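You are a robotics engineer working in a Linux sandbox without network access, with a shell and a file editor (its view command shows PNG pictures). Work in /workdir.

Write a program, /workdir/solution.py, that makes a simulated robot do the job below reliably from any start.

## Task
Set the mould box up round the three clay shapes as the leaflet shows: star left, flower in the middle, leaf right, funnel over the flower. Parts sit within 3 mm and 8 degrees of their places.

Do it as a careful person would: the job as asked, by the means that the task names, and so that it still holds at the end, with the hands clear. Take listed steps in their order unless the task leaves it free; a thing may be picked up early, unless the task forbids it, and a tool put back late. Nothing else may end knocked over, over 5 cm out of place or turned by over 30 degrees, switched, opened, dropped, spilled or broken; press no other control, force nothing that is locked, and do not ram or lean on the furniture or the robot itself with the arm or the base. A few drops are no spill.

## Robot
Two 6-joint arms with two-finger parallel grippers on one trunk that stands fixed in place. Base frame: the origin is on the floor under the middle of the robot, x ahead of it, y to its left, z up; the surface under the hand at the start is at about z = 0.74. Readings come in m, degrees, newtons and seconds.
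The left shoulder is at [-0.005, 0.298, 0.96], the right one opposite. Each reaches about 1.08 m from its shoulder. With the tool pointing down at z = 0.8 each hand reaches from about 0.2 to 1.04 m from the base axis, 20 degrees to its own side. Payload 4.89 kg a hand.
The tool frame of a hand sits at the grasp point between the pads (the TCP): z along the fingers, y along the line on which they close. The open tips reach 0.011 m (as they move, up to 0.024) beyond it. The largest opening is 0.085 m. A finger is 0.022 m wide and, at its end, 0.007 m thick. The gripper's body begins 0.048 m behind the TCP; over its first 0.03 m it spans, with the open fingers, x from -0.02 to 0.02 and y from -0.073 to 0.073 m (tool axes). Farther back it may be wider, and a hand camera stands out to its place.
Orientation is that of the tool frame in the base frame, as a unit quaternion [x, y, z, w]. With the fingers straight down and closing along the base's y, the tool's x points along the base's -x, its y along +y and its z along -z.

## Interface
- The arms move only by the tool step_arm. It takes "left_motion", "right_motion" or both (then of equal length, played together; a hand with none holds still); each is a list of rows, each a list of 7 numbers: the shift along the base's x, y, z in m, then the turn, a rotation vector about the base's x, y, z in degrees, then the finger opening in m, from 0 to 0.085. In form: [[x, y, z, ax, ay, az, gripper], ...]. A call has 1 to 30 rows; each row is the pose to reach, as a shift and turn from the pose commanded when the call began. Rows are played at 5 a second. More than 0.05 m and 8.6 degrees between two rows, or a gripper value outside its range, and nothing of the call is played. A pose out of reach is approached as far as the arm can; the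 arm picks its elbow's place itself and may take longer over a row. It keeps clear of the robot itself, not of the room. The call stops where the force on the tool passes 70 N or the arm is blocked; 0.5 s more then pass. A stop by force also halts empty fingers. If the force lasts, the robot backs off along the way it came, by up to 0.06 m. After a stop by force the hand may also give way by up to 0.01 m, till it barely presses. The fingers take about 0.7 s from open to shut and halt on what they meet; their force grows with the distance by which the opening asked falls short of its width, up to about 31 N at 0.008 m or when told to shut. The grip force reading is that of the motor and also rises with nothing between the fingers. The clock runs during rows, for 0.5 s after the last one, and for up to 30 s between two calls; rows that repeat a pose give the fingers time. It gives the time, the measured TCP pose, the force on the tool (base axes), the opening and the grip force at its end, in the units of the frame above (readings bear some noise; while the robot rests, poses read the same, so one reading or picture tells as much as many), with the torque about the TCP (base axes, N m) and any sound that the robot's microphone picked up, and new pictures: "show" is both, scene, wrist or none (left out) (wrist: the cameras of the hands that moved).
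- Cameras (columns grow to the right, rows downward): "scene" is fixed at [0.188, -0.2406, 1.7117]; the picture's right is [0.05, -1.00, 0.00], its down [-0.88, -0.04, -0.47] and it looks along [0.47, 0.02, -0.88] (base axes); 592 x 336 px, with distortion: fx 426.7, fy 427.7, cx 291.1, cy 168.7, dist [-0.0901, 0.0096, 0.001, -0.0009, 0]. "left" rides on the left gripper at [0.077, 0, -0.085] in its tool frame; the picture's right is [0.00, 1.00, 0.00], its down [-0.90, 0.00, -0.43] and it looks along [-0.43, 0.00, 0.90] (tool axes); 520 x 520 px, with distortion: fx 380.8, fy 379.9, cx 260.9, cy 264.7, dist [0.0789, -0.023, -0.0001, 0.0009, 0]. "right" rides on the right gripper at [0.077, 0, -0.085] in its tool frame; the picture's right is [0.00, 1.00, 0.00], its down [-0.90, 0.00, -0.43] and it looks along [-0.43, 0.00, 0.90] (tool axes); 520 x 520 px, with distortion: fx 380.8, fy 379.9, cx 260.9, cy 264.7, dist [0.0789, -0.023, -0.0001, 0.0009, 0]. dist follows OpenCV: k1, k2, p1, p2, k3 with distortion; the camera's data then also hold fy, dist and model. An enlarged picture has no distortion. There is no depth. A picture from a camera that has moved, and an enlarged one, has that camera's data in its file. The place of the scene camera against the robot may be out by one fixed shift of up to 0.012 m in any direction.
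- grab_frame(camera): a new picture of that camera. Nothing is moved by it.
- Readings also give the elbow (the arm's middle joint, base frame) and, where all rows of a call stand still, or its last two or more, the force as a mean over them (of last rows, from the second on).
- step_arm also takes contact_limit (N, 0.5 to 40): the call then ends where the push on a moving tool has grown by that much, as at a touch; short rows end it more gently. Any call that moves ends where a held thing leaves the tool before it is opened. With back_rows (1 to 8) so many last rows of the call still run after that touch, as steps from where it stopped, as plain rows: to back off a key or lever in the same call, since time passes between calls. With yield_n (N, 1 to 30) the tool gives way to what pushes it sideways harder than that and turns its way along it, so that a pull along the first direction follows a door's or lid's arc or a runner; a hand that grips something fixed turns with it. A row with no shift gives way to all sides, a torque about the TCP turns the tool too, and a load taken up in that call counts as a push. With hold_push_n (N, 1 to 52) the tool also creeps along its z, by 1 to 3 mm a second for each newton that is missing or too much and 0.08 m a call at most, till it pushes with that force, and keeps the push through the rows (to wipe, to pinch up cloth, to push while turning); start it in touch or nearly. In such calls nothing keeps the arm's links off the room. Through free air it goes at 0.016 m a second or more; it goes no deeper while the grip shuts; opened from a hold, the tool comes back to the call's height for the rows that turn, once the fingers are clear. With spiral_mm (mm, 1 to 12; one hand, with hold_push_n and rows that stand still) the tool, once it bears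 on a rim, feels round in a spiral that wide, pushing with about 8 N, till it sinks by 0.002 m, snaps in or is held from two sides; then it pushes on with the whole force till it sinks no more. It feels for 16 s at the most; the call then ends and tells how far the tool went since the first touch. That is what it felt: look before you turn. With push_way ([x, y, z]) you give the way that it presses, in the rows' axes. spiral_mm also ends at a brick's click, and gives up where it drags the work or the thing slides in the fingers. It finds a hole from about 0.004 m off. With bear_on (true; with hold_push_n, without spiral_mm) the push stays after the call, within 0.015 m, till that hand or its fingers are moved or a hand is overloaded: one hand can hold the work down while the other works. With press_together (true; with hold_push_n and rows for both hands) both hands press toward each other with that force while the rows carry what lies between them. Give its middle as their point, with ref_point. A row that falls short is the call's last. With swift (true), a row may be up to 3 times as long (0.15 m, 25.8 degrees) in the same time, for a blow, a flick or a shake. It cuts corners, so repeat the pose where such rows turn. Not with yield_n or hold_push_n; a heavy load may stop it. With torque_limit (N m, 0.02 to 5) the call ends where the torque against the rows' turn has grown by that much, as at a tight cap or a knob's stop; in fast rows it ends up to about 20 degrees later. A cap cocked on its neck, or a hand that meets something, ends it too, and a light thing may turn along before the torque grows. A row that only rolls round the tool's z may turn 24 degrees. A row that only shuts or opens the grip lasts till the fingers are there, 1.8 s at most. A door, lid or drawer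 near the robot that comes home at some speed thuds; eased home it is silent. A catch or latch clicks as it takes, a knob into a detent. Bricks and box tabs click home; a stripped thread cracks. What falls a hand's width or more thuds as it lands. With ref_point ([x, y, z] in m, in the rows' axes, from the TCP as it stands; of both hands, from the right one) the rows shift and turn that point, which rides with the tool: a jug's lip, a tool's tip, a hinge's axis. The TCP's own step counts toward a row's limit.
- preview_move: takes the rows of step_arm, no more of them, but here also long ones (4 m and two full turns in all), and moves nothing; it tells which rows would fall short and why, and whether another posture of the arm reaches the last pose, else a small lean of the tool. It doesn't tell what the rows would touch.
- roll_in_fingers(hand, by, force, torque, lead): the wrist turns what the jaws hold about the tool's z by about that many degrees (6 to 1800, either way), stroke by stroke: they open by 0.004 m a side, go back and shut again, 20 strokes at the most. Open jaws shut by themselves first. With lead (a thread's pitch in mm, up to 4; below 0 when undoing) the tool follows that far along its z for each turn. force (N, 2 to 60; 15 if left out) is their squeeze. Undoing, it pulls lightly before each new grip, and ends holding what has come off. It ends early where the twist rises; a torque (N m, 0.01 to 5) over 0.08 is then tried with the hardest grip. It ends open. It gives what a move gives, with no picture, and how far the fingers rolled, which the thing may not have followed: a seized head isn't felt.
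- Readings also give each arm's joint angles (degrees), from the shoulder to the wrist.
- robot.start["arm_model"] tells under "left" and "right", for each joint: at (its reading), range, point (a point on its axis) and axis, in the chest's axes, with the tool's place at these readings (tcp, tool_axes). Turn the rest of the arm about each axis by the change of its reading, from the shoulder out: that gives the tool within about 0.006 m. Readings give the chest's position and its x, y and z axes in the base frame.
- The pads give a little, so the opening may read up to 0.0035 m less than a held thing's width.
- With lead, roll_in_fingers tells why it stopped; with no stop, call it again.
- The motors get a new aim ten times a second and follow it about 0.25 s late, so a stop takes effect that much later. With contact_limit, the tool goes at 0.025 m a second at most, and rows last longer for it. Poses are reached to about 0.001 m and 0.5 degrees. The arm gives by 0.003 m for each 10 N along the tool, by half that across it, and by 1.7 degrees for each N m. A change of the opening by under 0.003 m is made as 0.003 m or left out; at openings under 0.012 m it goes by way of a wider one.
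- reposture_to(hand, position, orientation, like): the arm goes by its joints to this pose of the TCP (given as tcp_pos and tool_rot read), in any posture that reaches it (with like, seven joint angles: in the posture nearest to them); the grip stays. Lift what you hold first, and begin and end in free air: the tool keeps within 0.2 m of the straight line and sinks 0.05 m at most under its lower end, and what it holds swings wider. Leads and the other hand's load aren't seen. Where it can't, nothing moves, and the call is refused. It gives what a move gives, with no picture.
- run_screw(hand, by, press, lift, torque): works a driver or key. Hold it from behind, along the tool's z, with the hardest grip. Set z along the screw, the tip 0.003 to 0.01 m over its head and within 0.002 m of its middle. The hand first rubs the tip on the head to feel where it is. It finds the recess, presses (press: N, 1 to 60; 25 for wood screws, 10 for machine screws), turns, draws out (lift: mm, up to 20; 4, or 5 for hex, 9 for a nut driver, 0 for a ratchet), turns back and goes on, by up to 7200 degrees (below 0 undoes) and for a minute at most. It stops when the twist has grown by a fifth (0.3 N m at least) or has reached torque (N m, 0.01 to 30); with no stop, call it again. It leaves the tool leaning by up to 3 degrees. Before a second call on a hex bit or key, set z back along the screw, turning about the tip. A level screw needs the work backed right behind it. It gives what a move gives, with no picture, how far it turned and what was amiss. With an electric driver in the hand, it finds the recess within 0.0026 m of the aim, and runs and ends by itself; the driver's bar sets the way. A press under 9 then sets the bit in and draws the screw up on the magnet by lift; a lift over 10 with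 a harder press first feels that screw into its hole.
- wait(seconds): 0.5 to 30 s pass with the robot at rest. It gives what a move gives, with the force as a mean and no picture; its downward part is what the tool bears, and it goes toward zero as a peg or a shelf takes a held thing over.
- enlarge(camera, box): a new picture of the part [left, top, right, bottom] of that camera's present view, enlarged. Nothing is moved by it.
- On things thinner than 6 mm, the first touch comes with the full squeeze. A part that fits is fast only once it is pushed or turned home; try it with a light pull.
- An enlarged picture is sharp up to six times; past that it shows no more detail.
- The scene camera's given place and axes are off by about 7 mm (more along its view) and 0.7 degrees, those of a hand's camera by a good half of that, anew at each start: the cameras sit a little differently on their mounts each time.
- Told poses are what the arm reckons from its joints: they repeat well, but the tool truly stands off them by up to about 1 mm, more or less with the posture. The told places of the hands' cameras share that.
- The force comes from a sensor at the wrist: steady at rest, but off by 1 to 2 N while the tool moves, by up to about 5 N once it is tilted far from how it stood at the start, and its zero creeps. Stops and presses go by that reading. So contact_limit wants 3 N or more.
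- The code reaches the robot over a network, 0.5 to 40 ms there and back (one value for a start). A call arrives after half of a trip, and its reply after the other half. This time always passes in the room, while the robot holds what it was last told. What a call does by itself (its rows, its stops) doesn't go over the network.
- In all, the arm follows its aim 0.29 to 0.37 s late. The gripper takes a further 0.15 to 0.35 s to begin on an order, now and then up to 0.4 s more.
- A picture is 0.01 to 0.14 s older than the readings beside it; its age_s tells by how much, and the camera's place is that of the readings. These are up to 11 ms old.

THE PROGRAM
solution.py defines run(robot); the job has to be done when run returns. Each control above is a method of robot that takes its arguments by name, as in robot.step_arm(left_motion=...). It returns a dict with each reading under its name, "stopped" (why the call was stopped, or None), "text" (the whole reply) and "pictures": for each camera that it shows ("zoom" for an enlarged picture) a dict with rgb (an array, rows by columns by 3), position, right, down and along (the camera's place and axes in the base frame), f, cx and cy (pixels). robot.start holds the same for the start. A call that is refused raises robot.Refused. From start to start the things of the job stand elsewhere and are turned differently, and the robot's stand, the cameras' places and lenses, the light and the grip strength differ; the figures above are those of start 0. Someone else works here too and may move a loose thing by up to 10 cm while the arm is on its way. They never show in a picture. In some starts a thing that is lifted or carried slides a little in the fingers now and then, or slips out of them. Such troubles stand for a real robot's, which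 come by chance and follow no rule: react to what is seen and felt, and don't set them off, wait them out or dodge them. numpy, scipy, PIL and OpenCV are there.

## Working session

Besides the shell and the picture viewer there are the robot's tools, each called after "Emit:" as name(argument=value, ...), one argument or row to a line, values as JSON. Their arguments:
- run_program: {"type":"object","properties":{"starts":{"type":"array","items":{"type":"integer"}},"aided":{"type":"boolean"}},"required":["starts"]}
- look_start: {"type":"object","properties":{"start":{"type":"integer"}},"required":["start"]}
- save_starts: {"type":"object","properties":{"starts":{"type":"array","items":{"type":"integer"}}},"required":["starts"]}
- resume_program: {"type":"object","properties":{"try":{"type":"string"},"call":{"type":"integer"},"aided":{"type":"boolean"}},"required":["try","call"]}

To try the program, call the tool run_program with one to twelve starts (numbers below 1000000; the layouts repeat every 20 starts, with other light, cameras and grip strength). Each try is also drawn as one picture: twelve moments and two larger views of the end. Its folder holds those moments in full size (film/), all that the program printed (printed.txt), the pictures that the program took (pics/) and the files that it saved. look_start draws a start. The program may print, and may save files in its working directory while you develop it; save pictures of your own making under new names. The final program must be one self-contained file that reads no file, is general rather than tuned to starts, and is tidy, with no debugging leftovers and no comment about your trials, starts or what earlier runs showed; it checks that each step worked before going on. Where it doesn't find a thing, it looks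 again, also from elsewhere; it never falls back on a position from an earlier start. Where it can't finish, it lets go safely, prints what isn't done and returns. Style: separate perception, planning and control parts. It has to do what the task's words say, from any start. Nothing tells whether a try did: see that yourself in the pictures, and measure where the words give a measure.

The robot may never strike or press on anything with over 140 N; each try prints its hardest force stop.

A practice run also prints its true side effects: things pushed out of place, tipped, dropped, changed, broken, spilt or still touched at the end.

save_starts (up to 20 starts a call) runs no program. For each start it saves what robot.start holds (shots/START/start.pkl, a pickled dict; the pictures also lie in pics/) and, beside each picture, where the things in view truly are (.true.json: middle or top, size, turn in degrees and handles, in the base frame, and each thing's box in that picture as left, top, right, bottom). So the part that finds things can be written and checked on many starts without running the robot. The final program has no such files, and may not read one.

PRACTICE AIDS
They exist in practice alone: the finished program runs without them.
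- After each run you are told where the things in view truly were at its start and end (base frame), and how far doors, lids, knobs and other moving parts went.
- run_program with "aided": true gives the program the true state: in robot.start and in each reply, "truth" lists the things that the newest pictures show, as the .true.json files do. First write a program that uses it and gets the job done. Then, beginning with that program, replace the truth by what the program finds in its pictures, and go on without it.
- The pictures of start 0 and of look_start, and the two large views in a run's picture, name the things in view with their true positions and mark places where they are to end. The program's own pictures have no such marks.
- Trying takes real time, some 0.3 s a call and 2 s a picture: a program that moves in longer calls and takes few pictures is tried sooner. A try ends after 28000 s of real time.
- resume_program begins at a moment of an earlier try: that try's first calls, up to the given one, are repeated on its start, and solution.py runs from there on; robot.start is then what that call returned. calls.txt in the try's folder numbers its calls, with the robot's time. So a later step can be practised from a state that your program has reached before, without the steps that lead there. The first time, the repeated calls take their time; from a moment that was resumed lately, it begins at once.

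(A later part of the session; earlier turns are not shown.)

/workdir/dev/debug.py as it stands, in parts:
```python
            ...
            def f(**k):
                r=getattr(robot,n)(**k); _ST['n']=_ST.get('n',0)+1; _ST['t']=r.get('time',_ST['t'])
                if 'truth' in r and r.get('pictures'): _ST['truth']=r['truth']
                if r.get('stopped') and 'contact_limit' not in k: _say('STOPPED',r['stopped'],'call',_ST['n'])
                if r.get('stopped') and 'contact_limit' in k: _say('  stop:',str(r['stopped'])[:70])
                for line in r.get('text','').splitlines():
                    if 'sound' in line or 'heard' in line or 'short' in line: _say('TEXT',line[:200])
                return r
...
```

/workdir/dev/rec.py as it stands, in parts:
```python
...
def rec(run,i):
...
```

```bash
cd /workdir && cat src/10_grips.py src/11_hand.py src/12_looking.py
```

```text
# =============================================================================================
# Planning: grips, and passing a part from hand to hand
# =============================================================================================

PICK_ROOM, RELEASE_ROOM = 9 * MM, 7 * MM    # how much wider than the part the fingers open
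HOVER = 40 * MM
LEAST_GAP, EASY_GAP = 1.2 * MM, 4 * MM
STEEPEST_TOOL = 62
HANDOVER_COST = 5.0


@dataclass(eq=False)
class Grip:
    tool: np.ndarray    # the tool's pose in the part's frame
    width: float
    cost: float


@dataclass
class Transfer:
    """How a part gets into its seat; with two hands they meet with the part in the meeting pose."""
    cost: float
    picker: "Hand"
    pick_grip: Grip
    placer: "Hand"
    place_grip: Grip
    seat: int
    target: np.ndarray  # the part's pose in the base's frame
    meeting: np.ndarray = None


def pad_cover(across, along):
    """The share of a patch's points that the pad covers; along is measured back from its tip."""
    corner = np.hypot(np.maximum(np.abs(across) - 6 * MM, 0), np.maximum(5 * MM - along, 0))
    return np.mean((corner < 4.7 * MM) & (along < 30 * MM), axis=-1)


@functools.lru_cache(maxsize=None)
def grips_of(kind):
    """Grips all round each of the part's sites, cheaper the better the pads cover it."""
    depths, offsets = (np.ravel(grid)[:, None] * MM for grid in np.meshgrid([0.5, 2, 3.5, 5, 7, 9], [0, -3, 3, -6, 6]))
    grips = []
    for site, angle in itertools.product(kind.sites, range(0, 360, 15)):
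        middle = np.vstack(site.patches).mean(0)
        z = spin(site.axis, angle) @ (-UP if abs(site.axis[2]) < 0.5 else np.eye(3)[0])
        x = np.cross(site.axis, z)
        cover = np.min([pad_cover((points - middle) @ x - offsets, depths - (points - middle) @ z)
                        for points in site.patches], axis=0)
        costs = site.cost + 3 * (1 - cover) ** 2 + 0.5 * (1 - cover) + (40 * np.abs(offsets) + 5 * depths)[:, 0]
        for k, side in itertools.product(np.flatnonzero(cover > 0.3), (1, -1)):
            origin = middle + x * offsets[k] + z * (depths[k] - tip_reach(site.width))
            grips.append(Grip(rigid(np.stack([side * x, side * site.axis, z], 1), origin), site.width, costs[k]))
    return grips


@functools.lru_cache(maxsize=None)
def outer_corners(opening):
    """The corners of the fingers and the camera that are the first to meet something."""
    half, tip = opening / 2 / MM, tip_reach(opening) / MM
    corners = [(x, half + y, tip - z) for x, y, z in ((6, 0, 0), (6, 7, 0), (11, 0, 5), (11, 7, 5), (7.5, 13.5, 5.5),
                                                      (11, 7, 15), (14, 32, 36))]
    corners = [(x * a, y * b, z) for x, y, z in corners for a in (1, -1) for b in (1, -1)]
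    return np.array(corners + [(107, 21, -78), (107, -21, -78)]) * MM


def rough_costs(grips, poses, obstacles, room):
    """What each grip costs for leaning the tool when the part is in the poses, which differ only in
    place and heading; infinite where a corner of the gripper meets an obstacle in all of them."""
    tools = np.array([grip.tool for grip in grips])
    axes = poses[0][2, :3] @ tools[:, :3, :3]
    tilt = np.degrees(np.arccos(np.clip(-axes[:, 2], -1, 1)))
    costs = (tilt / 32) ** 2 + tilt / 60 + 4 * axes[:, 1] ** 2
    left = np.flatnonzero(tilt < STEEPEST_TOOL)
    corners = np.array([outer_corners(grip.width + room) for grip in grips]) @ tools[:, :3, :3].transpose(0, 2, 1)
    corners += tools[:, None, :3, 3]
    clear = np.zeros(len(grips), bool)
    for pose in poses:
        clear[left] = obstacles.point_gaps(apply(pose, corners[left]), EASY_GAP).min(1) >= LEAST_GAP
        left = left[~clear[left]]
    return np.where(clear, costs, np.inf)


def gap_cost(obstacles, stages):
    """What the tightest of the (opening, tool pose) stages costs; infinite if it is too tight."""
    gap = EASY_GAP
    for opening, tool in stages:
        gap = min(gap, obstacles.gap(gripper_at(opening), tool, EASY_GAP))
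        if gap < LEAST_GAP:
            return np.inf
    return 1.5 * ((EASY_GAP - gap) / (EASY_GAP - LEAST_GAP)) ** 2


def approach(tool, opening):
    return [(opening, backed_off(tool, share * HOVER)) for share in (0, 0.3, 0.65, 1)]


@functools.lru_cache(maxsize=None)
def fits_round(kind, grip):
    """Whether the gripper comes in and shuts without meeting the part anywhere but at the pads."""
    part = Obstacles([(kind.solid, np.eye(4))])
    return (part.gap(gripper_at(grip.width + 2.5 * MM), grip.tool, 1 * MM) > 0.6 * MM
            and gap_cost(part, approach(grip.tool, grip.width + PICK_ROOM)) < np.inf)


def reach_cost(hand, obstacles, tool):
    """What it costs the arm to work at that pose; infinite if it cannot come and go there."""
    joints = obstacles.joints_for(hand.kinematics, tool)
    if joints is None or any(hand.kinematics.inverse(pose, joints) is None
                             for pose in (backed_off(tool, HOVER), shifted(tool, 0.09 * UP))):
        return np.inf
    camera_ahead = tool[:3, 0] @ spin("z", hand.heading_to(tool[:3, 3]))[:, 0]
    return 0.1 * (1 + camera_ahead) + (max(0, 60 - joints[2]) / 50) ** 2 + (max(0, abs(joints[4] - 90) - 40) / 40) ** 2


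class TransferPlanner:
    """Finds the cheapest way to bring a part from where it lies into one of the free seats."""

    def __init__(self, scene, part, hands, also=()):
        self.part, self.kind, self.hands, self.base = part, part.kind, hands, scene.base
        self.round_pick = Obstacles(scene.solids(part))
        self.round_seat = Obstacles(scene.solids(part) + list(also))
        self.targets = [(seat, self.kind.places[seat] @ flat_pose(0, 0, 0, turn))
                        for seat in scene.free_seats(self.kind)[:1 if self.kind in WALLS else None]
                        for turn in self.kind.turns[::4 if len(self.kind.turns) > 2 else 1]]
        self.grips = grips_of(self.kind)
        self.grip_costs = np.array([grip.cost for grip in self.grips])
        self.pick_tilts = rough_costs(self.grips, [part.pose], self.round_pick, PICK_ROOM)
        self.place_tilts = rough_costs(self.grips, [scene.base @ target for _, target in self.targets],
                                       self.round_seat, RELEASE_ROOM)

    def picks(self, grip):
        """The cost for each hand that can pick the part up with the grip."""
        tool = self.part.pose @ grip.tool
        stages = approach(tool, grip.width + PICK_ROOM) + [(grip.width, shifted(tool, UP * rise)) for rise in (0, 0.015)]
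        cost = gap_cost(self.round_pick, stages)
        if cost == np.inf or not fits_round(self.kind, grip):
            return {}
        costs = {hand: cost + reach_cost(hand, self.round_pick, tool) for hand in self.hands}
        return {hand: cost for hand, cost in costs.items() if cost < np.inf}

    def places(self, grip, hands):
        """The (cost, seat, target) of the best placing for each of the hands that has one."""
        best = {}
        for seat, target in self.targets:
            tool = self.base @ target @ grip.tool
            stages = [(grip.width, shifted(tool, UP * rise)) for rise in (0, 0.012, 0.03)]
            gaps = gap_cost(self.round_seat, stages + approach(tool, grip.width + RELEASE_ROOM))
            for hand in hands if gaps < np.inf and fits_round(self.kind, grip) else ():
                cost = gaps + reach_cost(hand, self.round_seat, tool)
                if cost < best.get(hand, (np.inf,))[0]:
                    best[hand] = cost, seat, target
            hands = [hand for hand in hands if best.get(hand, (np.inf,))[0] > 0.2]
            if not hands:
                break
        return best

    def with_one_hand(self, most):
        bounds, best = self.grip_costs + self.pick_tilts + self.place_tilts, None
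        for k in np.argsort(bounds)[:900]:
            if bounds[k] > (best.cost - 0.4 if best else most):
                break
            grip = self.grips[k]
            picks = {hand: cost for hand, cost in self.picks(grip).items() if not best or bounds[k] + cost < best.cost}
            for hand, (cost, seat, target) in (self.places(grip, picks) if picks else {}).items():
                if bounds[k] + picks[hand] + cost < (best.cost if best else most):
                    best = Transfer(bounds[k] + picks[hand] + cost, hand, grip, hand, grip, seat, target)
        return best

    def shortlist(self, tilts, options_of):
        """The cheapest workable grips, a few of each direction, with what options_of gives for them."""
        bounds, found, alike = self.grip_costs + tilts, [], collections.Counter()
        for k in np.argsort(bounds)[:1500]:
            grip = self.grips[k]
            direction = (grip.width, *grip.tool[:3, 1:3].round(2).ravel())
            options = bounds[k] < np.inf and len(found) < 60 and alike[direction] < 3 and options_of(grip)
            if options:
                alike[direction] += 1
                found.append((bounds[k], grip, options))
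        return found

    def with_two_hands(self):
        firsts = self.shortlist(self.pick_tilts, self.picks)
        seconds = self.shortlist(self.place_tilts, lambda grip: self.places(grip, self.hands))
        transfers = [Transfer(HANDOVER_COST + first + picks[giver] + second + places[taker][0],
                              giver, given, taker, taken, *places[taker][1:])
                     for (first, given, picks), (second, taken, places) in itertools.product(firsts, seconds)
                     for giver, taker in itertools.product(picks, places)
                     if giver is not taker and given.tool[:3, 2] @ taken.tool[:3, 2] < 0.3]
        fitting = (transfer for transfer in sorted(transfers, key=lambda transfer: transfer.cost)
                   if grips_go_together(transfer.pick_grip, transfer.place_grip))
        for transfer in itertools.islice(fitting, 12):
            transfer.meeting = plan_meeting(transfer, self.round_pick, self.base[2, 3] + 0.2)
            if transfer.meeting is not None:
                return transfer
        return None

    def any_pick(self):
        """The best hand and grip to pick the part up with, whatever comes after."""
        picks = [(bound + cost, hand, grip) for bound, grip, costs in self.shortlist(self.pick_tilts, self.picks)
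                 for hand, cost in costs.items()]
        if not picks:
            raise Trouble(f"the fingers find no room round the {self.kind.name}")
        return min(picks, key=lambda pick: pick[0])[1:]

    def cheapest(self):
        """The best transfer, or None."""
        direct = self.with_one_hand(HANDOVER_COST + 8)
        if direct and direct.cost < HANDOVER_COST + 2:
            return direct
        return min(filter(None, (direct, self.with_two_hands())), key=lambda transfer: transfer.cost, default=None)


def grips_go_together(given, taken):
    """Whether one hand can take hold, and the other let go and leave, without the two touching."""
    return all(gap_cost(Obstacles([(gripper_at(still.width), still.tool)]),
                        [(moving.width, moving.tool)] + approach(moving.tool, moving.width + PICK_ROOM)) < 0.6
               for still, moving in ((given, taken), (taken, given)))


def plan_meeting(transfer, obstacles, height):
    """The part's pose in which both arms can hold it with ease, or None."""
    sides = ((transfer.picker, transfer.pick_grip), (transfer.placer, transfer.place_grip))
    angles = list(itertools.product(range(0, 360, 15), range(45, 181, 15), range(0, 360, 30)))
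    turns = Rotation.from_euler("ZYZ", angles, degrees=True).as_matrix() @ transfer.pick_grip.tool[:3, :3].T
    costs = np.zeros(len(turns))
    for hand, grip in sides:
        tools = turns @ grip.tool[:3, :3]
        costs -= tools[:, :, 2] @ unit([0.4, -np.sign(hand.rest[1, 3]), -0.6]) + 0.25 * tools[:, 2, 0]
    best, found = (np.inf, None), 0
    for k, x in itertools.product(np.argsort(costs)[:300], (0.45, 0.55, 0.65)):
        meeting = rigid(turns[k], (x, 0, height))
        cost = costs[k]
        for hand, grip in sides:
            tool = meeting @ grip.tool
            if cost < best[0]:
                far = obstacles.joints_for(hand.kinematics, backed_off(tool, 3 * HOVER))
                cost += np.inf if far is None else reach_cost(hand, obstacles, tool)
        if cost < best[0]:
            best = cost, meeting
        found += best[1] is not None
        if found > 120:
            break
    return best[1]
# =============================================================================================
# Control: one arm with its gripper and camera
# =============================================================================================

TOUCH = 4.5     # N


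class Hand:
    def __init__(self, robot, side):
        self.robot, self.side = robot, side
        self.kinematics = Kinematics(robot.start, side)
        self.camera = Camera(robot.start, side)
        self.reading = robot.start
        self.aim, self.opening = self.pose, min(WIDEST, self.width)
        self.load = self.held = None        # the part in the fingers, and its pose in the tool frame
        self.rest = rigid(TOOL_DOWN, (0.42, 0.55 if side == "left" else -0.55, 1.07))

    @property
    def pose(self):
        rotation = Rotation.from_quat(self.reading[self.side + "_tool_rot"]).as_matrix()
        return rigid(rotation, self.reading[self.side + "_tcp_pos"])

    @property
    def joints(self):
        return np.array(self.reading[self.side + "_joint angles"], float)[self.kinematics.used]

    @property
    def width(self):
        return float(self.reading[self.side + "_width"])

    def heading_to(self, point):
        """The direction (degrees) in which the arm points when it reaches for the point."""
        x, y, _ = point - self.kinematics.points[0]
        return float(np.degrees(np.arctan2(y, x)))

    def play(self, poses, **options):
        """Plays poses as rows; returns why the robot stopped early, or None."""
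        poses = list(poses)
        while poses:
            count = 1
            while count < min(30, len(poses)) and angle_between(self.aim, poses[count]) < 160:
                count += 1
            order = 0.0 if self.load else self.opening
            rows = [np.r_[pose[:3, 3] - self.aim[:3, 3], turn_between(self.aim, pose), order].tolist()
                    for pose in poses[:count]]
            self.reading = self.robot.step_arm(**{self.side + "_motion": rows}, **options)
            self.aim, poses = poses[count - 1], poses[count:]
            if self.reading["stopped"]:
                self.aim = self.pose
                return self.reading["stopped"]
        return None

    def rows_through(self, goals, stride):
        poses, last = [], self.aim
        for goal in goals:
            count = int(np.ceil(max(distance(last, goal) / stride, angle_between(last, goal) / 8.2, 1e-6)))
            poses += [between(last, goal, (k + 1) / count) for k in range(count)]
            last = goal
        return poses

    def move(self, *goals, stride=0.03):
        """Goes along straight lines through the goals in free air, easing into the last one."""
        poses = [self.aim] + self.rows_through(goals, stride)
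        stopped = self.play(poses[1:-1] + [between(*poses[-2:], 0.8), poses[-1], poses[-1]])
        if self.load and self.width < self.opening - 3.5 * MM:
            raise Trouble(f"the {self.load.kind.name} has left the {self.side} hand")
        if stopped:
            raise Trouble(f"the {self.side} hand was stopped: {stopped}")

    def creep(self, goal, stride=2.5 * MM, limit=TOUCH):
        """Goes slowly from where the tool reads to the goal; returns whether it touched on the way."""
        self.aim = self.pose
        stopped = self.play(self.rows_through([goal], stride) + [goal], contact_limit=limit)
        if self.load and self.width < self.opening - 3.5 * MM:
            raise Trouble(f"the {self.load.kind.name} has left the {self.side} hand")
        return bool(stopped)

    def open(self, opening):
        """Lets go of what is held and sets the fingers to that opening."""
        if self.load or abs(opening - self.width) > 2 * MM:
            self.load, self.held, self.opening = None, None, float(min(opening, WIDEST))
            self.play([self.aim] * 4)

    def shut_on(self, part, grip):
        """Takes hold of the part; its width between the fingers tells whether that worked."""
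        self.load, self.held = part, inverse(grip.tool)
        self.play([self.aim] * 5)
        self.opening = self.width
        if abs(self.width - grip.width) > 3 * MM:
            message = f"the fingers shut to {self.width / MM:.1f} mm on a {part.kind.name} of {grip.width / MM:.1f} mm"
            self.open(max(self.width, grip.width) + PICK_ROOM)
            raise Trouble(message)

    def look(self, point=None, half_width=None):
        """The whole view, or an enlargement that shows half_width round the point."""
        camera = self.camera
        if point is None:
            data = self.robot.grab_frame(camera=self.side)["pictures"][self.side]
        else:
            local = apply(inverse(self.pose @ camera.mount), point)
            local[2] = max(local[2], 0.03)
            half = np.clip(camera.f * half_width / local[2], camera.size.min() / 12, camera.size.min() / 2 - 6)
            middle = np.clip(local[:2] / local[2] * camera.f + camera.centre, half, camera.size - half)
            box = [int(value) for value in np.r_[middle - half, middle + half]]
            data = self.robot.enlarge(camera=self.side, box=box)["pictures"]["zoom"]
        return Picture(data, camera, self.pose[:3, 3], self.width)
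# =============================================================================================
# Control: moving the two hands about and looking
# =============================================================================================

OVERVIEWS = ((0.62, 0.15), (0.62, -0.2), (0.75, -0.3), (0.75, 0.25), (0.48, -0.3), (0.48, 0.25))
CALIBRATION_VIEWS = ((0.27, 0, 45), (0.26, 80, 30), (0.26, -80, 30), (0.25, 0, 12))     # span, turn, slant
STOCK_VIEWS = (                                                                          # x, y, heading, slant
    (0.04, 0.2, -80, 30), (-0.08, 0.2, 0, 30), (-0.02, 0.28, 80, 15), (-0.08, 0.02, 80, 30), (0.04, -0.14, 80, 30),
    (-0.08, -0.22, 80, 15), (-0.08, -0.22, 0, 30), (0.04, -0.3, -80, 30), (-0.02, -0.06, -80, 15))
UNKNOWN_GROUND = Solid([block(0, 1500, -1000, 1000, 0, 950)], 500 * MM)


class Crew:
    """The two hands and what they know of the scene."""

    def __init__(self, robot):
        self.hands = self.left, self.right = Hand(robot, "left"), Hand(robot, "right")
        self.scene = None
        self.stock_takings = 0

    def other(self, hand):
        return self.right if hand is self.left else self.left

    def nearer_hand(self, point):
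        return min(self.hands, key=lambda hand: np.linalg.norm(point - hand.kinematics.points[0]))

    def obstacles(self, hand, with_other=False):
        other = self.other(hand)
        solids = self.scene.solids(hand.load, other.load) if self.scene else [(UNKNOWN_GROUND, np.eye(4))]
        if not with_other:
            return Obstacles(solids)
        solids += [(gripper_at(other.opening), other.pose), (other.load.kind.solid, other.pose @ other.held)]
        return Obstacles(solids, other.kinematics.link_balls(other.joints))

    def park(self, hand):
        if distance(hand.aim, hand.rest) > 0.01:
            hand.move(*plan_travel(hand, hand.rest, self.obstacles(hand)), stride=0.045)

    def travel(self, hand, goal):
        """Takes the hand to the goal, after the other one has made room unless it holds something."""
        other = self.other(hand)
        if not other.load:
            self.park(other)
        path = plan_travel(hand, goal, self.obstacles(hand, with_other=bool(other.load)))
        hand.move(*path, stride=0.03 if hand.load else 0.045)

    def view(self, hand, point, span, heading, slants, half_width=None, **wishes):
        """A list with a picture of the point from about that side; empty if the hand finds no view."""
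        hand.open(WIDEST)
        pose = plan_view(hand, self.obstacles(hand), point, span, heading, slants, **wishes)
        if pose is None:
            return []
        self.travel(hand, pose)
        return [hand.look(None if half_width is None else point, half_width)]

    def find_kit(self):
        """Finds the board and the base, and calibrates both hand cameras on the base."""
        overview, base = [], None
        for x, y in OVERVIEWS:
            point = np.array([x, y, TABLE_HEIGHT])
            overview += self.view(self.nearer_hand(point), point, 0.52, 0, (10, 20, 30))
            board = find_board(overview) if len(overview) > 1 else None
            base = None if board is None else find_base(overview, board)
            if base is not None:
                break
        if base is None:
            raise Trouble("the board with the base is not in view")
        self.scene = Scene(board, base, find_clutter(overview, board))
        self.scene.unknown = [(UNKNOWN_PARTS, board)]
        for hand in self.right, self.left:
            middle, pictures = self.scene.base[:3, 3], []
            for span, turn, slant in CALIBRATION_VIEWS:
                pictures += self.view(hand, middle, span, hand.heading_to(middle) + turn, (slant, slant + 10), 0.115)
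            fit = calibrate(hand.camera, self.scene.base, pictures, hand.look())
            if fit.support < 0.6:
                raise Trouble(f"the base does not match its model in the {hand.side} camera")
            self.scene.base = fit.pose
        board[2, 3] = self.scene.base[2, 3] - BASE_HEIGHT
        starts = [board @ place(x, 0) for x in (0, -10, 10)]
        self.scene.board = max((fit_pose(BOARD, start, overview, LEVEL, reaches=2.5 * COARSE_TO_FINE) for start in starts),
                               key=lambda fit: fit.support).pose

    def survey(self):
        """Looks over the whole board, each time from a little elsewhere, and lists the parts."""
        scene, pictures = self.scene, []
        turn, span = ((0, 0.38), (25, 0.44), (-25, 0.34))[self.stock_takings % 3]
        self.stock_takings += 1
        scene.unknown = [(UNKNOWN_PARTS, scene.board)]
        for x, y, heading, slant in STOCK_VIEWS:
            point = apply(scene.board, [x, y, 0])
            pictures += self.view(self.left if y > -0.04 else self.right, point, span, heading + turn, (slant, slant + 10))
        if not self.refit_base(pictures, LEVEL, 2 * COARSE_TO_FINE):
            base = find_base(pictures, scene.board)
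            scene.move_base(scene.base if base is None else base)
            if not self.refit_base(pictures, LEVEL, 2.5 * COARSE_TO_FINE):
                raise Trouble("the base is not in view")
        scene.clutter = find_clutter(pictures, scene.board)
        take_stock(scene, pictures)
        for colour in COLOURS:
            for spot in unexplained_spots(scene, colour, pictures):
                kinds = [kind for kind in KINDS if kind.colour == colour and scene.missing(kind)]
                if kinds and not scene.holds(spot):
                    largest = max(kinds, key=lambda kind: kind.solid.radius)
                    identify(scene, colour, [(spot, self.close_ups(self.nearer_hand(spot), spot, largest))])
        scene.unknown = []

    def refit_base(self, pictures, slack, reaches):
        """Moves the base, and what sits on it, to where the pictures show it, if they do."""
        scene = self.scene
        fit = fit_pose(BASE, scene.base, pictures, slack, scene.part_solids(), reaches)
        if fit.support > LEAST_SUPPORT * fit.in_sight and fit.seen > 30:
            scene.move_base(fit.pose)
            return True
        return False

    def close_ups(self, hand, point, kind, part=None):
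        """Two enlarged pictures of a part of that kind at the point, from different sides."""
        targets = apply(part.pose, kind.solid.points[::15]) if part else point[None]
        hiders, pictures = self.scene.hiders(part), []
        for turn in (-35, 40):
            pictures += self.view(hand, point, viewing_span(kind), hand.heading_to(point) + turn, (35, 25, 48, 12),
                                  kind.solid.radius + 0.018, targets=targets, hiders=hiders, earlier=pictures)
        if not pictures:
            raise Trouble(f"the {hand.side} hand finds no view of the {kind.name}")
        return pictures

    def measure(self, hand, part):
        """Finds the part's exact pose from close by, with the way its peg lies."""
        scene, kind = self.scene, part.kind
        pictures, hiders = self.close_ups(hand, part.middle, kind, part), scene.hiders(part)
        fit = fit_pose(kind.solid, part.pose, pictures, NEARBY, hiders)
        if kind in SHAPES or fit.support < 0.65 * fit.in_sight:
            fresh = search_pose(kind, part.middle, pictures, hiders)
            fit = fresh if fresh.support > fit.support + 0.03 else fit
        if fit.support < LEAST_SUPPORT * fit.in_sight or fit.seen < 30:
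            scene.parts.remove(part)
            raise Trouble(f"the {kind.name} is no longer where it was")
        part.pose, part.measured = fit.pose, True
        scene.settle(part)
        if kind.look_alikes and not turn_peg_by_slot(scene, part):
            pictures = list(pictures)
            for turn in (0, 50, -50):
                if turn_peg_by_sight(scene, part, pictures):
                    break
                peg = apply(part.pose, PEG_SOLID.points[::3])
                pictures += self.view(hand, peg.mean(0), 0.24, hand.heading_to(part.middle) + turn, (70, 58, 78, 45), 0.03,
                                      targets=peg, hiders=scene.hiders(), earlier=pictures[2:])
            else:
                turn_peg_by_sight(scene, part, pictures)
```

```bash
cd /workdir && cat dev/debug.py dev/rec.py dev/brief.py dev/build.sh dev/ed.py dev/env.py; free -m; nproc
```

```text
# ---- development recorder (never part of the final file)
import pickle as _pk, time as _tm, traceback as _tb
_LOG=[]; _PICS=[]; _ST={'t':0,'where':[]}
def _say(*a): _LOG.append(f"[{_ST['t']:.0f}s cpu{_tm.process_time():.0f}] "+' '.join(str(x) for x in a))
np.set_printoptions(suppress=True,precision=2,linewidth=200)
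def _pp(p): return f"{(p[:3,3]*1e3).round(1)} t{tilt_of(p):.1f} y{yaw_of(p):.1f}"
def _wrap(cls,name,after=None):
    f=getattr(cls,name)
    def g(self,*a,**k):
        _ST['where'].append(name)
        try:
            r=f(self,*a,**k)
            if after: after(self,r,*a,**k)
            return r
        except Trouble as e:
            if not getattr(e,'seen',0): e.seen=1; _say('TROUBLE in','/'.join(_ST['where']),e)
            raise
        finally: _ST['where'].pop()
    setattr(cls,name,g)
_look=Hand.look
def _look2(self,*a):
    p=_look(self,*a); p.n=len(_PICS); sc=_ST['A'].scene
    _PICS.append(dict(where='/'.join(_ST['where']),side=self.side,jpg=cv2.imencode('.png',p.rgb)[1],tool=p.tool,f=p.f,centre=p.centre,opening=p.opening,truth=_ST.get('truth'),held=self.held,load=self.load and self.load.kind.name,
      scene=sc and dict(clutter=[h.pieces for h in sc.clutter],board=sc.board.copy(),base=sc.base.copy(),parts=[(q.kind.name,q.pose.copy(),q.seat) for q in sc.parts]),call=_ST.get('n')))
    return p
Hand.look=_look2
_FITS=[]
_fp=fit_pose; _sp=search_pose
def _name(s): return next((k.name for k in KINDS if k.solid is s),{id(BASE):'base',id(BOARD):'board',id(PEG_SOLID):'peg'}.get(id(s),'?'))
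def fit_pose(solid,pose,pictures,*a,**k):
    r=_fp(solid,pose,pictures,*a,**k)
    if not _ST.get('quiet'):
        _FITS.append((_name(solid),[p.n for p in pictures],pose,r.pose))
        _say('   fit',len(_FITS)-1,_name(solid),'pics',[p.n for p in pictures],f'sup {r.support:.2f}/{r.in_sight:.2f} n{r.seen} d',((apply(r.pose,solid.centre)-apply(pose,solid.centre))*1e3).round(1),turn_between(pose,r.pose).round(1))
    return r
def search_pose(kind,spot,pictures,*a,**k):
    _ST['quiet']=1; r=_sp(kind,spot,pictures,*a,**k); _ST['quiet']=0; _FITS.append((kind.name,[p.n for p in pictures],r.pose,r.pose))
    _say('   search',len(_FITS)-1,kind.name,(spot*1e3).round(),'pics',[p.n for p in pictures],f'sup {r.support:.2f}/{r.in_sight:.2f}',_pp(r.pose)); return r
_wrap(Crew,'find_kit',lambda s,r:_say('kit base',_pp(s.scene.base),'board',_pp(s.scene.board)))
_wrap(Crew,'survey',lambda s,r:_say('survey',[(p.kind.name,p.seat,*(p.middle*1e3).round().astype(int).tolist(),round(tilt_of(p.pose))) for p in s.scene.parts],'missing',[k.name for k in KINDS if s.scene.missing(k)]))
_wrap(Crew,'measure',lambda s,r,h,p:_say('measured',h.side,p.kind.name,(p.middle*1e3).round(1),_pp(p.pose)))
_wrap(TransferPlanner,'cheapest',lambda s,r:_say('PLAN',s.kind.name,r and f"cost {r.cost:.1f} {r.picker.side}->{r.placer.side} w {r.pick_grip.width*1e3:.0f}/{r.place_grip.width*1e3:.0f} gripcost {r.pick_grip.cost:.1f} tilt {180-tilt_of(s.part.pose@r.pick_grip.tool):.0f}/{180-tilt_of(r.place_grip.tool):.0f} seat {r.seat} tcp {(r.place_grip.tool[:3,3]*1e3).round(1)}"))
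_wrap(Hand,'creep',lambda s,r,g,*a:_say('  creep','TOUCH' if r else '','err',((s.pose[:3,3]-g[:3,3])*1e3).round(2),f"{angle_between(s.pose,g):.2f}",'F',np.round(s.reading[s.side+'_ft_force'],1),'call',_ST['n']))
_wrap(Hand,'shut_on',lambda s,r,p,g:_say(' shut',f'{s.width*1e3:.1f} vs {g.width*1e3:.1f}'))
for _n in('take','hand_over','measure_load','measure_seat','insert','confirm','final_check','put_down','mount','advance','free_hands'): _wrap(Assembler,_n,(lambda n:lambda s,r,*a,**k:_say('done',n,'call',_ST['n']) if n in('insert','mount','hand_over','put_down','final_check') else None)(_n))
_init=Assembler.__init__
def _init2(s,r): _ST['A']=s; _init(s,r)
Assembler.__init__=_init2
_run=run
def run(robot):
    class Spy:
        start=robot.start; Refused=robot.Refused
        def __getattr__(s,n):
            def f(**k):
                r=getattr(robot,n)(**k); _ST['n']=_ST.get('n',0)+1; _ST['t']=r.get('time',_ST['t'])
                if 'truth' in r and r.get('pictures'): _ST['truth']=r['truth']
                if r.get('stopped') and 'contact_limit' not in k: _say('STOPPED',r['stopped'],'call',_ST['n'])
                if r.get('stopped') and 'contact_limit' in k: _say('  stop:',str(r['stopped'])[:70])
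                for line in r.get('text','').splitlines():
                    if 'sound' in line or 'heard' in line or 'short' in line: _say('TEXT',line[:200])
                return r
            return f
    try: _run(Spy())
    except Exception: _say(_tb.format_exc()); print(_tb.format_exc()[-900:])
    A=_ST['A']; open('log.txt','w').write('\n'.join(_LOG)+'\n')
    _pk.dump(dict(start={k:v for k,v in robot.start.items() if k!='text'},pics=_PICS,fits=_FITS,mounts={h.side:h.camera.mount for h in A.hands}),open('rec.pkl','wb'))
from env import *
SOL={k.name:k.solid for k in KINDS}; SOL.update(base=BASE,board=BOARD,peg=PEG_SOLID)
def rec(run,i):
    f=sorted(glob.glob(f'/workdir/runs/{run}_start{i}/rec.pkl'))[-1]; R=pickle.load(open(f,'rb'))
    cams={s:Camera(R['start'],s) for s in('left','right')}
    for s in cams: cams[s].mount=R['mounts'][s]
    P=[]
    for n,o in enumerate(R['pics']):
        p=Picture.__new__(Picture); p.camera=cams[o['side']]; p.opening=o['opening']; p.tool=o['tool']; p.f=o['f']; p.centre=o['centre']
        p.rgb=cv2.imdecode(o['jpg'],1); p.size=np.array(p.rgb.shape[1::-1]); p._blurred={}; p.o=o; p.n=n; P.append(p)
    R['P']=P; R['cams']=cams; R['log']=open(f.replace('rec.pkl','log.txt')).read(); return R
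def scene_of(p):
    s=p.o['scene']; sc=Scene(s['board'].copy(),s['base'].copy(),[Solid([q.reshape(3,-1,3) for q in h],10*MM) for h in s.get('clutter',[])])
    sc.parts=[Part(KN[n],q.copy(),seat) for n,q,seat in s['parts']]; return sc
def show_fits(R,ks,out='a.png',size=330,cols=4,crop=True):
    ims=[];lab=[]
    for k in ks:
        n,pics,p0,p1=R['fits'][k]
        for j in pics[:4]:
            p=R['P'][j]; c=apply(p1,SOL[n].centre); h=int(max(40,(SOL[n].radius+.012)/p.pixel_size(c))); u=p.project(c)
            if crop and h<200:
                q=Picture.__new__(Picture); q.__dict__.update(p.__dict__); z=size/(2*h); M=np.array([[z,0,-z*(u[0]-h)],[0,z,-z*(u[1]-h)]])
                q.rgb=cv2.warpAffine(p.rgb,M,(size,size),flags=cv2.INTER_CUBIC); q.f=p.f*z; q.centre=(p.centre-(u-h))*z; q.size=np.array([size,size]); q._blurred={}
                ims.append(overlay(q,[(SOL[n],p1)],scale=.8))
            else: ims.append(overlay(p,[(SOL[n],p1)]))
            lab.append(f'fit{k} {n} p{j}')
    return ims,lab
class FakeRobot:
    def __init__(s,start): s.start=start
def hands_of(R):
    hs=[Hand(FakeRobot(R['start']),s) for s in('left','right')]
    for h in hs: h.camera=R['cams'][h.side]
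    return hs
import sys,re
# one line per part: plan, touches, confirm fit
for f in sys.argv[1:]:
    L=open(f'/workdir/runs/{f}/log.txt').read().splitlines(); print('==',f,L[-1][:16]); cur=''; last=''; minsup=1
    for k,l in enumerate(L):
        b=re.sub(r'^\[.*?\] *','',l)
        if b.startswith('PLAN'): cur=re.sub(r' gripcost| seat.*|PLAN |cost ','',b).replace('right','R').replace('left','L')
        elif b.startswith('shut'): cur+=' |'+b.split()[1]
        elif b.startswith('creep') and ('TOUCH' in b or abs(float(re.findall(r'F \[(.*?)\]',b)[0].split()[2]))>2.5):
            e=re.findall(r'\[(.*?)\]',b); cur+=f" {'T' if 'TOUCH' in b else 'f'}{float(e[0].split()[2]):.1f}({','.join(f'{float(x):.0f}' for x in e[1].split())})"
        elif b.startswith('fit'): last=re.sub(r'fit \d+ .*? sup ','',b); last=re.sub(r' +',' ',last)
        elif b.startswith('done mount'): print(' ',cur,'=>',last); cur=''
        elif re.match('TROUBLE|STOPPED|TEXT|Traceback',b): print('  !!',cur,l[:170]); cur=''
#!/bin/bash
# build.sh [debug] [extra]
cd /workdir; python3 - "$@" <<'P'
import glob,sys
s='\n\n'.join(open(f).read().rstrip('\n')+'\n' for f in sorted(glob.glob('src/*.py')))
for a in sys.argv[1:]: s+='\n\n'+open(f'dev/{a}.py').read()
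compile(s,'solution.py','exec'); open('solution.py','w').write(s); print(len(s.splitlines()),'lines')
P
def sub(f,a,b,cnt=1):
    import glob
    f=glob.glob(f'/workdir/src/{f}*')[0] if f[:2].isdigit() else f
    s=open(f).read(); assert a in s,(f,a[:80]); assert cnt!=1 or s.count(a)==1,(f,'multiple',a[:80]); open(f,'w').write(s.replace(a,b))
def cut(f,start,end,new):
    "replace from start up to (not including) end; end None = end of file"
    import glob
    f=glob.glob(f'/workdir/src/{f}*')[0] if f[:2].isdigit() else f
    s=open(f).read(); i=s.index(start); j=len(s) if end is None else s.index(end,i+1); open(f,'w').write(s[:i]+new+s[j:])
import glob, pickle, sys, time, os
os.environ.setdefault('OMP_NUM_THREADS','1'); os.environ.setdefault('OPENBLAS_NUM_THREADS','1')
_src=''.join(open(f).read()+'\n\n' for f in sorted(glob.glob('/workdir/src/*.py')))
open('/tmp/_all.py','w').write(_src)
exec(compile(_src,'/tmp/_all.py','exec'))
from sheet import sheet
np.set_printoptions(suppress=True,linewidth=200,precision=3)
def load(i):
    f=sorted(glob.glob(f'/workdir/runs/*_start{i}/data.pkl'))[-1]; D=pickle.load(open(f,'rb'))
    cams={s:Camera(D['start'],s) for s in('left','right')}; P=[]
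    for o in D['pics']:
        d=dict(o['data'],rgb=cv2.imdecode(o['data']['rgb'],1)); p=Picture(d,cams[o['side']],o['tcp'],o['width']); p.name=o['name']; p.side=o['side']; p.truth=o['truth']; P.append(p)
    D['cams']=cams; D['P']=P; return D
def bgr(p): return p.rgb[:,:,::-1].copy()
STARTS=[0,1,2,3,4,6,9,10,11,12,13,15,16,19]
def calib(D,verbose=False):
    B=flat_pose(*D['B']); out={}
    for s,c in D['cams'].items():
        f=calibrate(c,shifted(B,[.003,-.002,.002]),[p for p in D['P'] if p.name=='calib' and p.side==s],[p for p in D['P'] if p.name=='tile' and p.side==s][-1]); out[s]=f
        if verbose: print(s,((f.pose[:3,3]-D['B'])*1e3).round(2),round(yaw_of(f.pose),2),round(f.support,2),((c.mount-c.told_mount)[:3,3]*1e3).round(1),turn_between(c.told_mount,c.mount).round(2),end=' | ')
    if verbose: print()
    return out
def overlay(p,items,hiders=(),scale=1):
    im=bgr(p)
    for solid,pose in items:
        e=Edges(solid,pose,p,hiders,MM)
        for u,b in zip(e.pixels,e.borne_out()): cv2.circle(im,tuple(np.round(u*16).astype(int).tolist()),int(20*scale),(0,255,0) if b>.5 else (0,0,255),-1,cv2.LINE_AA,4)
    return im
KN={k.name:k for k in KINDS}
def groups(D):
    P=[p for p in D['P'] if p.name.startswith('close') and 'wall' not in p.name]; out=[]
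    for p in P:
        n=p.name.split()[-1]; ts=[t for t in p.truth if n in t['name']]
        if not ts:
            if out and out[-1][0]==n: out[-1][2].append(p)
            continue
        t=min(ts,key=lambda t:np.linalg.norm(p.project(np.array(t['centre']))-260))
        if out and out[-1][0]==n and out[-1][1]['centre']==t['centre']: out[-1][2].append(p)
        else: out.append((n,t,[p]))
    return out
               total        used        free      shared  buff/cache   available
Mem:            3984         354        3439          13         420        3629
Swap:              0           0           0
2
```

```bash
cd /workdir && python3 dev/brief.py 012_start16 | cut -c1-260 | head -40; grep -v "   fit\|   search" runs/012_start16/log.txt | cut -c1-220 | head -60
```

```text
== 012_start16 [1731s cpu295] T
  !! stud None [158s cpu40] TROUBLE in advance/mount/take/shut_on the fingers shut to 0.0 mm on a stud of 12.8 mm
  stud 0.7 R->R w 13/13 0.4 tilt 1/0 |12.5 T9.3(-1,-0,-0) T9.9(-1,0,0) T10.5(-1,0,0) f1.3(-1,1,3) => 0.98/1.00 n64 d [ 0.4 0.3 -0.7] [ 0.5 -0.5 1.1]
  !! stud None [308s cpu62] TROUBLE in advance/mount/take/shut_on the fingers shut to 0.0 mm on a stud of 12.8 mm
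  !! stud None [405s cpu125] TROUBLE in advance/mount/take/shut_on the fingers shut to 0.0 mm on a stud of 12.8 mm
  !! stud None [496s cpu137] STOPPED stopped in row 2 (left hand): the force on the tool passed its limit at 70 N (the readings are from after the stop); the commanded pose is now the m
  !!  [498s cpu137] TROUBLE in advance/mount/take/shut_on the fingers shut to 0.0 mm on a stud of 12.8 mm
  !! stud None |12.5 [591s cpu148] TROUBLE in advance/mount no grip brings the stud from there into its place
  !! stud None [690s cpu159] TROUBLE in advance/mount/take/shut_on the fingers shut to 0.0 mm on a stud of 12.8 mm
  stud 1.0 R->R w 13/13 0.4 tilt 1/0 |12.5 => 0.98/1.00 n100 d [ 0. -0.2 0.8] [-0.3 0.7 1.7]
  !! stud None |12.2 [826s cpu175] TROUBLE in advance/mount no grip brings the stud from there into its place
  !! stud None [939s cpu189] TROUBLE in advance/mount/take/shut_on the fingers shut to 0.0 mm on a stud of 12.8 mm
  !! stud None |12.2 [1051s cpu206] TROUBLE in advance/mount no grip brings the stud from there into its place
  !! stud None |12.2 [1168s cpu221] TROUBLE in advance/mount no grip brings the stud from there into its place
  !! stud None |12.5 [1284s cpu236] TROUBLE in advance/mount no grip brings the stud from there into its place
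  !! stud None |12.5 [1402s cpu251] TROUBLE in advance/mount no grip brings the stud from there into its place
  !! stud None |12.2 [1518s cpu266] TROUBLE in advance/mount no grip brings the stud from there into its place
  !! stud None [1630s cpu281] STOPPED stopped in row 1 (left hand): the force on the tool passed its limit at 70 N (the readings are from after the stop); the commanded pose is now the 
  !!  [1632s cpu281] TROUBLE in advance/mount/take/shut_on the fingers shut to 0.0 mm on a stud of 12.8 mm
  !! stud None [1731s cpu295] TROUBLE in advance/mount/take/shut_on the fingers shut to 0.0 mm on a stud of 12.8 mm
[56s cpu2] kit base [677.5 -30.6 774.2] t0.0 y-0.1 board [667.4 -31.2 751.9] t0.0 y0.2
[94s cpu25] survey [('long wall', None, 583, 189, 781, 0), ('short wall', None, 638, 189, 781, 0), ('long wall', None, 693, 189, 780, 0), ('short wall', None, 748, 189, 781, 0), ('stud', None, 483, 62, 747, 93), ('stud',
[131s cpu25] measured left stud [483.3  62.4 746.8] [481.3  62.5 746.9] t93.0 y87.0
[131s cpu39] PLAN stud None
[152s cpu40]   creep  err [-0.84  0.06  0.11] 0.43 F [-0.8  0.6 -0.7] call 55
[154s cpu40]   creep  err [0.75 0.18 0.36] 0.41 F [-0.7  1.1 -0.2] call 56
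[158s cpu40] TROUBLE in advance/mount/take/shut_on the fingers shut to 0.0 mm on a stud of 12.8 mm
[207s cpu42] survey [('long wall', None, 583, 189, 781, 0), ('short wall', None, 638, 189, 781, 0), ('long wall', None, 693, 189, 780, 0), ('short wall', None, 748, 189, 781, 0), ('stud', None, 483, 62, 747, 93), ('stud'
[216s cpu42] measured right stud [ 498.8 -261.   752.6] [ 498.8 -261.1  750.6] t0.6 y-142.4
[216s cpu49] PLAN stud cost 0.7 right->right w 13/13 gripcost 0.4 tilt 1/0 seat 0 tcp [ 0.   0.  27.5]
[229s cpu49]   creep  err [ 0.26 -0.02  0.31] 0.33 F [-0.8 -0.1  0.5] call 88
[232s cpu49]   creep  err [-0.2  -0.34 -0.59] 0.33 F [-0.7  0.   0.3] call 89
[234s cpu49]  shut 12.5 vs 12.8
[242s cpu49]   creep  err [-0.16 -0.32 -0.36] 0.46 F [-0.4  1.   0.1] call 96
[244s cpu49]   creep  err [-0.76  0.07  0.41] 0.18 F [0.  0.9 0.1] call 99
[246s cpu49]   stop: stopped in row 6 (right hand): the force on the tool changed by as muc
[246s cpu49]   creep TOUCH err [-0.16 -0.23  9.31] 0.18 F [-0.9 -0.1 -0.2] call 100
[249s cpu49]   creep  err [-0.06 -0.23 -0.2 ] 0.57 F [-0.6  0.1  0.4] call 102
[250s cpu49]   creep  err [-0.06  0.12  0.35] 0.09 F [-0.4  0.2 -0.1] call 105
[252s cpu49]   stop: stopped in row 5 (right hand): the force on the tool changed by as muc
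[252s cpu49]   creep TOUCH err [0.04 0.12 9.86] 0.09 F [-1.1  0.1  0.5] call 106
[255s cpu49]   creep  err [-0.16  0.12  0.  ] 0.09 F [-0.4  0.3  0.2] call 108
[256s cpu50]   creep  err [0.3  0.12 0.55] 0.23 F [-1.   0.5 -0.3] call 111
[258s cpu50]   stop: stopped in row 5 (right hand): the force on the tool changed by as muc
[258s cpu50]   creep TOUCH err [-0.   -0.28 10.51] 0.17 F [-1.4  0.   0.3] call 112
[261s cpu50]   creep  err [-0.22 -0.63  0.11] 0.29 F [-0.6  0.5 -0.4] call 114
[263s cpu50]   creep  err [0.13 0.83 0.33] 0.47 F [-0.8  0.2 -0.6] call 117
[266s cpu50]   creep  err [0.23 0.03 1.33] 0.37 F [-0.7  1.2  3. ] call 118
[270s cpu50] done insert call 120
[270s cpu50] done mount call 122
[284s cpu50] measured left stud [483.4  60.2 747.1] [481.3  60.3 747.2] t92.9 y87.5
[284s cpu60] PLAN stud None
[302s cpu62]   creep  err [-0.38 -0.33  0.53] 0.26 F [-0.3  0.5  0.2] call 131
[304s cpu62]   creep  err [ 0.42 -0.06 -0.38] 0.29 F [ 0.1 -0.1  0.3] call 132
[308s cpu62] TROUBLE in advance/mount/take/shut_on the fingers shut to 0.0 mm on a stud of 12.8 mm
[363s cpu114] survey [('long wall', None, 583, 189, 781, 0), ('short wall', None, 638, 189, 781, 0), ('long wall', None, 693, 189, 780, 0), ('short wall', None, 748, 189, 781, 0), ('stud', None, 483, 60, 747, 93), ('stud
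[380s cpu114] measured left stud [484.   59.6 747.3] [481.9  59.7 747.4] t93.3 y85.5
[380s cpu124] PLAN stud None
[397s cpu125]   creep  err [ 0.14 -0.3  -0.11] 0.31 F [-0.2  0.3  0.5] call 165
[400s cpu125]   creep  err [-0.02  0.91 -0.16] 0.54 F [-0.2  0.9 -0.1] call 166
[405s cpu125] TROUBLE in advance/mount/take/shut_on the fingers shut to 0.0 mm on a stud of 12.8 mm
[456s cpu126] survey [('long wall', None, 583, 189, 781, 0), ('short wall', None, 638, 189, 781, 0), ('long wall', None, 693, 189, 780, 0), ('short wall', None, 748, 189, 781, 0), ('stud', None, 484, 60, 747, 93), ('stud
[472s cpu126] measured left stud [484.1  62.7 747.1] [482.   62.9 747.2] t93.0 y85.7
[472s cpu136] PLAN stud None
[492s cpu137]   creep  err [-0.26  0.19 -0.16] 0.23 F [-0.5 -0.1  0.4] call 198
[494s cpu137]   creep  err [ 0.66 -0.33  0.32] 0.29 F [-0.6  0.1  1.2] call 199
[496s cpu137] STOPPED stopped in row 2 (left hand): the force on the tool passed its limit at 70 N (the readings are from after the stop); the commanded pose is now the measured one call 200
[498s cpu137] TROUBLE in advance/mount/take/shut_on the fingers shut to 0.0 mm on a stud of 12.8 mm
[550s cpu139] survey [('long wall', None, 583, 189, 781, 0), ('short wall', None, 638, 189, 781, 0), ('long wall', None, 693, 189, 780, 0), ('short wall', None, 748, 189, 781, 0), ('stud', 0, 652, -52, 777, 0), ('clip', 
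[567s cpu139] measured left stud [485.   71.4 746.7] [482.9  71.6 746.9] t93.4 y-93.6
[567s cpu147] PLAN stud None
[584s cpu148]   creep  err [ 0.45 -0.23  0.33] 0.14 F [-0.8  0.3  1.5] call 232
[586s cpu148]   creep  err [-0.56  0.14 -0.39] 0.46 F [-0.2 -0.2  0.5] call 233
[588s cpu148]  shut 12.5 vs 12.8
[591s cpu148] TROUBLE in advance/mount no grip brings the stud from there into its place
[596s cpu149]   stop: stopped in row 17 (left hand): the force on the tool changed by as muc
[596s cpu149]   creep TOUCH err [0.15 0.5  7.61] 0.16 F [-0.2  0.1  0.7] call 237
[600s cpu149] done put_down call 239
[649s cpu150] survey [('long wall', None, 583, 189, 781, 0), ('short wall', None, 638, 189, 781, 0), ('long wall', None, 693, 189, 780, 0), ('short wall', None, 748, 189, 781, 0), ('stud', 0, 652, -52, 776, 0), ('clip', 
[665s cpu150] measured left stud [450.   68.  746.8] [447.9  68.2 746.9] t92.8 y-93.7
```

```bash
cd /workdir && ls runs/012_start16 runs/012_start1 runs/012_start1/* | head -60; du -sh runs/012_start16/*; cat runs/012_start1/printed.txt | tail -5; tail -3 runs/012_start1/calls.txt
```

```text
runs/012_start1/printed.txt
runs/012_start1/solution.py

runs/012_start1:
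pics
printed.txt
solution.py

runs/012_start1/pics:
000_left.json
000_left.png
000_right.json
000_right.png
000_scene.json
000_scene.png
004_left.json
004_left.png
008_right.json
008_right.png
010_zoom.json
010_zoom.png
013_zoom.json
013_zoom.png
017_zoom.json
017_zoom.png
019_zoom.json
019_zoom.png
020_right.json
020_right.png
025_zoom.json
025_zoom.png
027_zoom.json
027_zoom.png
031_zoom.json
031_zoom.png
033_zoom.json
033_zoom.png
034_left.json
034_left.png
037_left.json
037_left.png
039_left.json
039_left.png
042_left.json
042_left.png
044_left.json
044_left.png
048_right.json
048_right.png
051_right.json
051_right.png
053_right.json
053_right.png
056_right.json
056_right.png
058_right.json
058_right.png
062_zoom.json
062_zoom.png
065_zoom.json
16K	runs/012_start16/calls.txt
2.8M	runs/012_start16/film
1.3M	runs/012_start16/film.png
52K	runs/012_start16/log.txt
76M	runs/012_start16/pics
4.0K	runs/012_start16/printed.txt
75M	runs/012_start16/rec.pkl
108K	runs/012_start16/solution.py
The stud is in place.
The stud is in place.tail: cannot open 'runs/012_start1/calls.txt' for reading: No such file or directory
```

```bash
cd /workdir/dev && grep -n "fit\|search" ../runs/012_start16/log.txt | grep stud | head -12 | cut -c1-200; cat > v3.py <<'E'
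from rec import *
R=rec('012',16)
ks=[k for k,f in enumerate(R['fits']) if f[0]=='stud']
print([(k,R['fits'][k][1]) for k in ks[:14]])
print([ (p.n,p.o['where']) for p in R['P'][20:34]])
E
python3 v3.py
```

```text
14:[94s cpu5]    search 12 stud [486.  63. 752.] pics [14, 13, 15] sup 0.84/1.00 [480.8  62.1 747. ] t93.4 y86.7
15:[94s cpu5]    search 13 stud [ 499. -261.  755.] pics [16, 18, 19] sup 0.80/1.00 [ 498.4 -261.   749.7] t1.1 y-145.8
31:[131s cpu25]    fit 28 stud pics [21, 22] sup 0.98/1.00 n268 d [ 0.5  0.4 -0.1] [ 1.2 -0.4  0.2]
34:[150s cpu40]    fit 29 stud pics [23] sup 0.99/1.00 n137 d [-0.1  0.1  0.2] [-0.   0.1  0. ]
43:[207s cpu42]    fit 35 stud pics [25, 26, 27, 24] sup 0.48/1.00 n483 d [-0.8  0.1 -3.3] [ 4.  -3.2 -7.2]
44:[207s cpu42]    fit 36 stud pics [27, 30, 31, 28] sup 0.68/1.00 n400 d [ 0.2 -0.1 -0.4] [1.7 1.8 3.7]
54:[216s cpu42]    fit 45 stud pics [33, 34] sup 0.94/1.00 n207 d [0.4 0.  0.9] [-1.5  0.6  3.3]
57:[227s cpu49]    fit 46 stud pics [35] sup 0.97/1.00 n90 d [-0.1  0.   0.1] [0.  0.2 0. ]
61:[240s cpu49]    fit 47 stud pics [36] sup 0.93/1.00 n57 d [0.1 0.3 0.5] [ 0.2 -0.3  0.3]
62:[240s cpu49]    fit 48 stud pics [36] sup 0.94/1.00 n53 d [-0.1  0.1  1. ] [ 0.4 -0.4  3.2]
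65:[242s cpu49]    fit 50 stud pics [38] sup 0.93/1.00 n54 d [-0.1 -0.1  0.2] [-0.1  0.   0.2]
66:[242s cpu49]    fit 51 stud pics [38] sup 0.93/1.00 n53 d [-0.2 -0.3  0.5] [ 0.  -0.   2.5]
[(12, [14, 13, 15]), (13, [16, 18, 19]), (28, [21, 22]), (29, [23]), (35, [25, 26, 27, 24]), (36, [27, 30, 31, 28]), (45, [33, 34]), (46, [35]), (47, [36]), (48, [36]), (50, [38]), (51, [38]), (53, [40]), (54, [40])]
[(20, 'survey'), (21, 'advance/measure'), (22, 'advance/measure'), (23, 'advance/mount/take'), (24, 'survey'), (25, 'survey'), (26, 'survey'), (27, 'survey'), (28, 'survey'), (29, 'survey'), (30, 'survey'), (31, 'survey'), (32, 'survey'), (33, 'advance/measure')]
```

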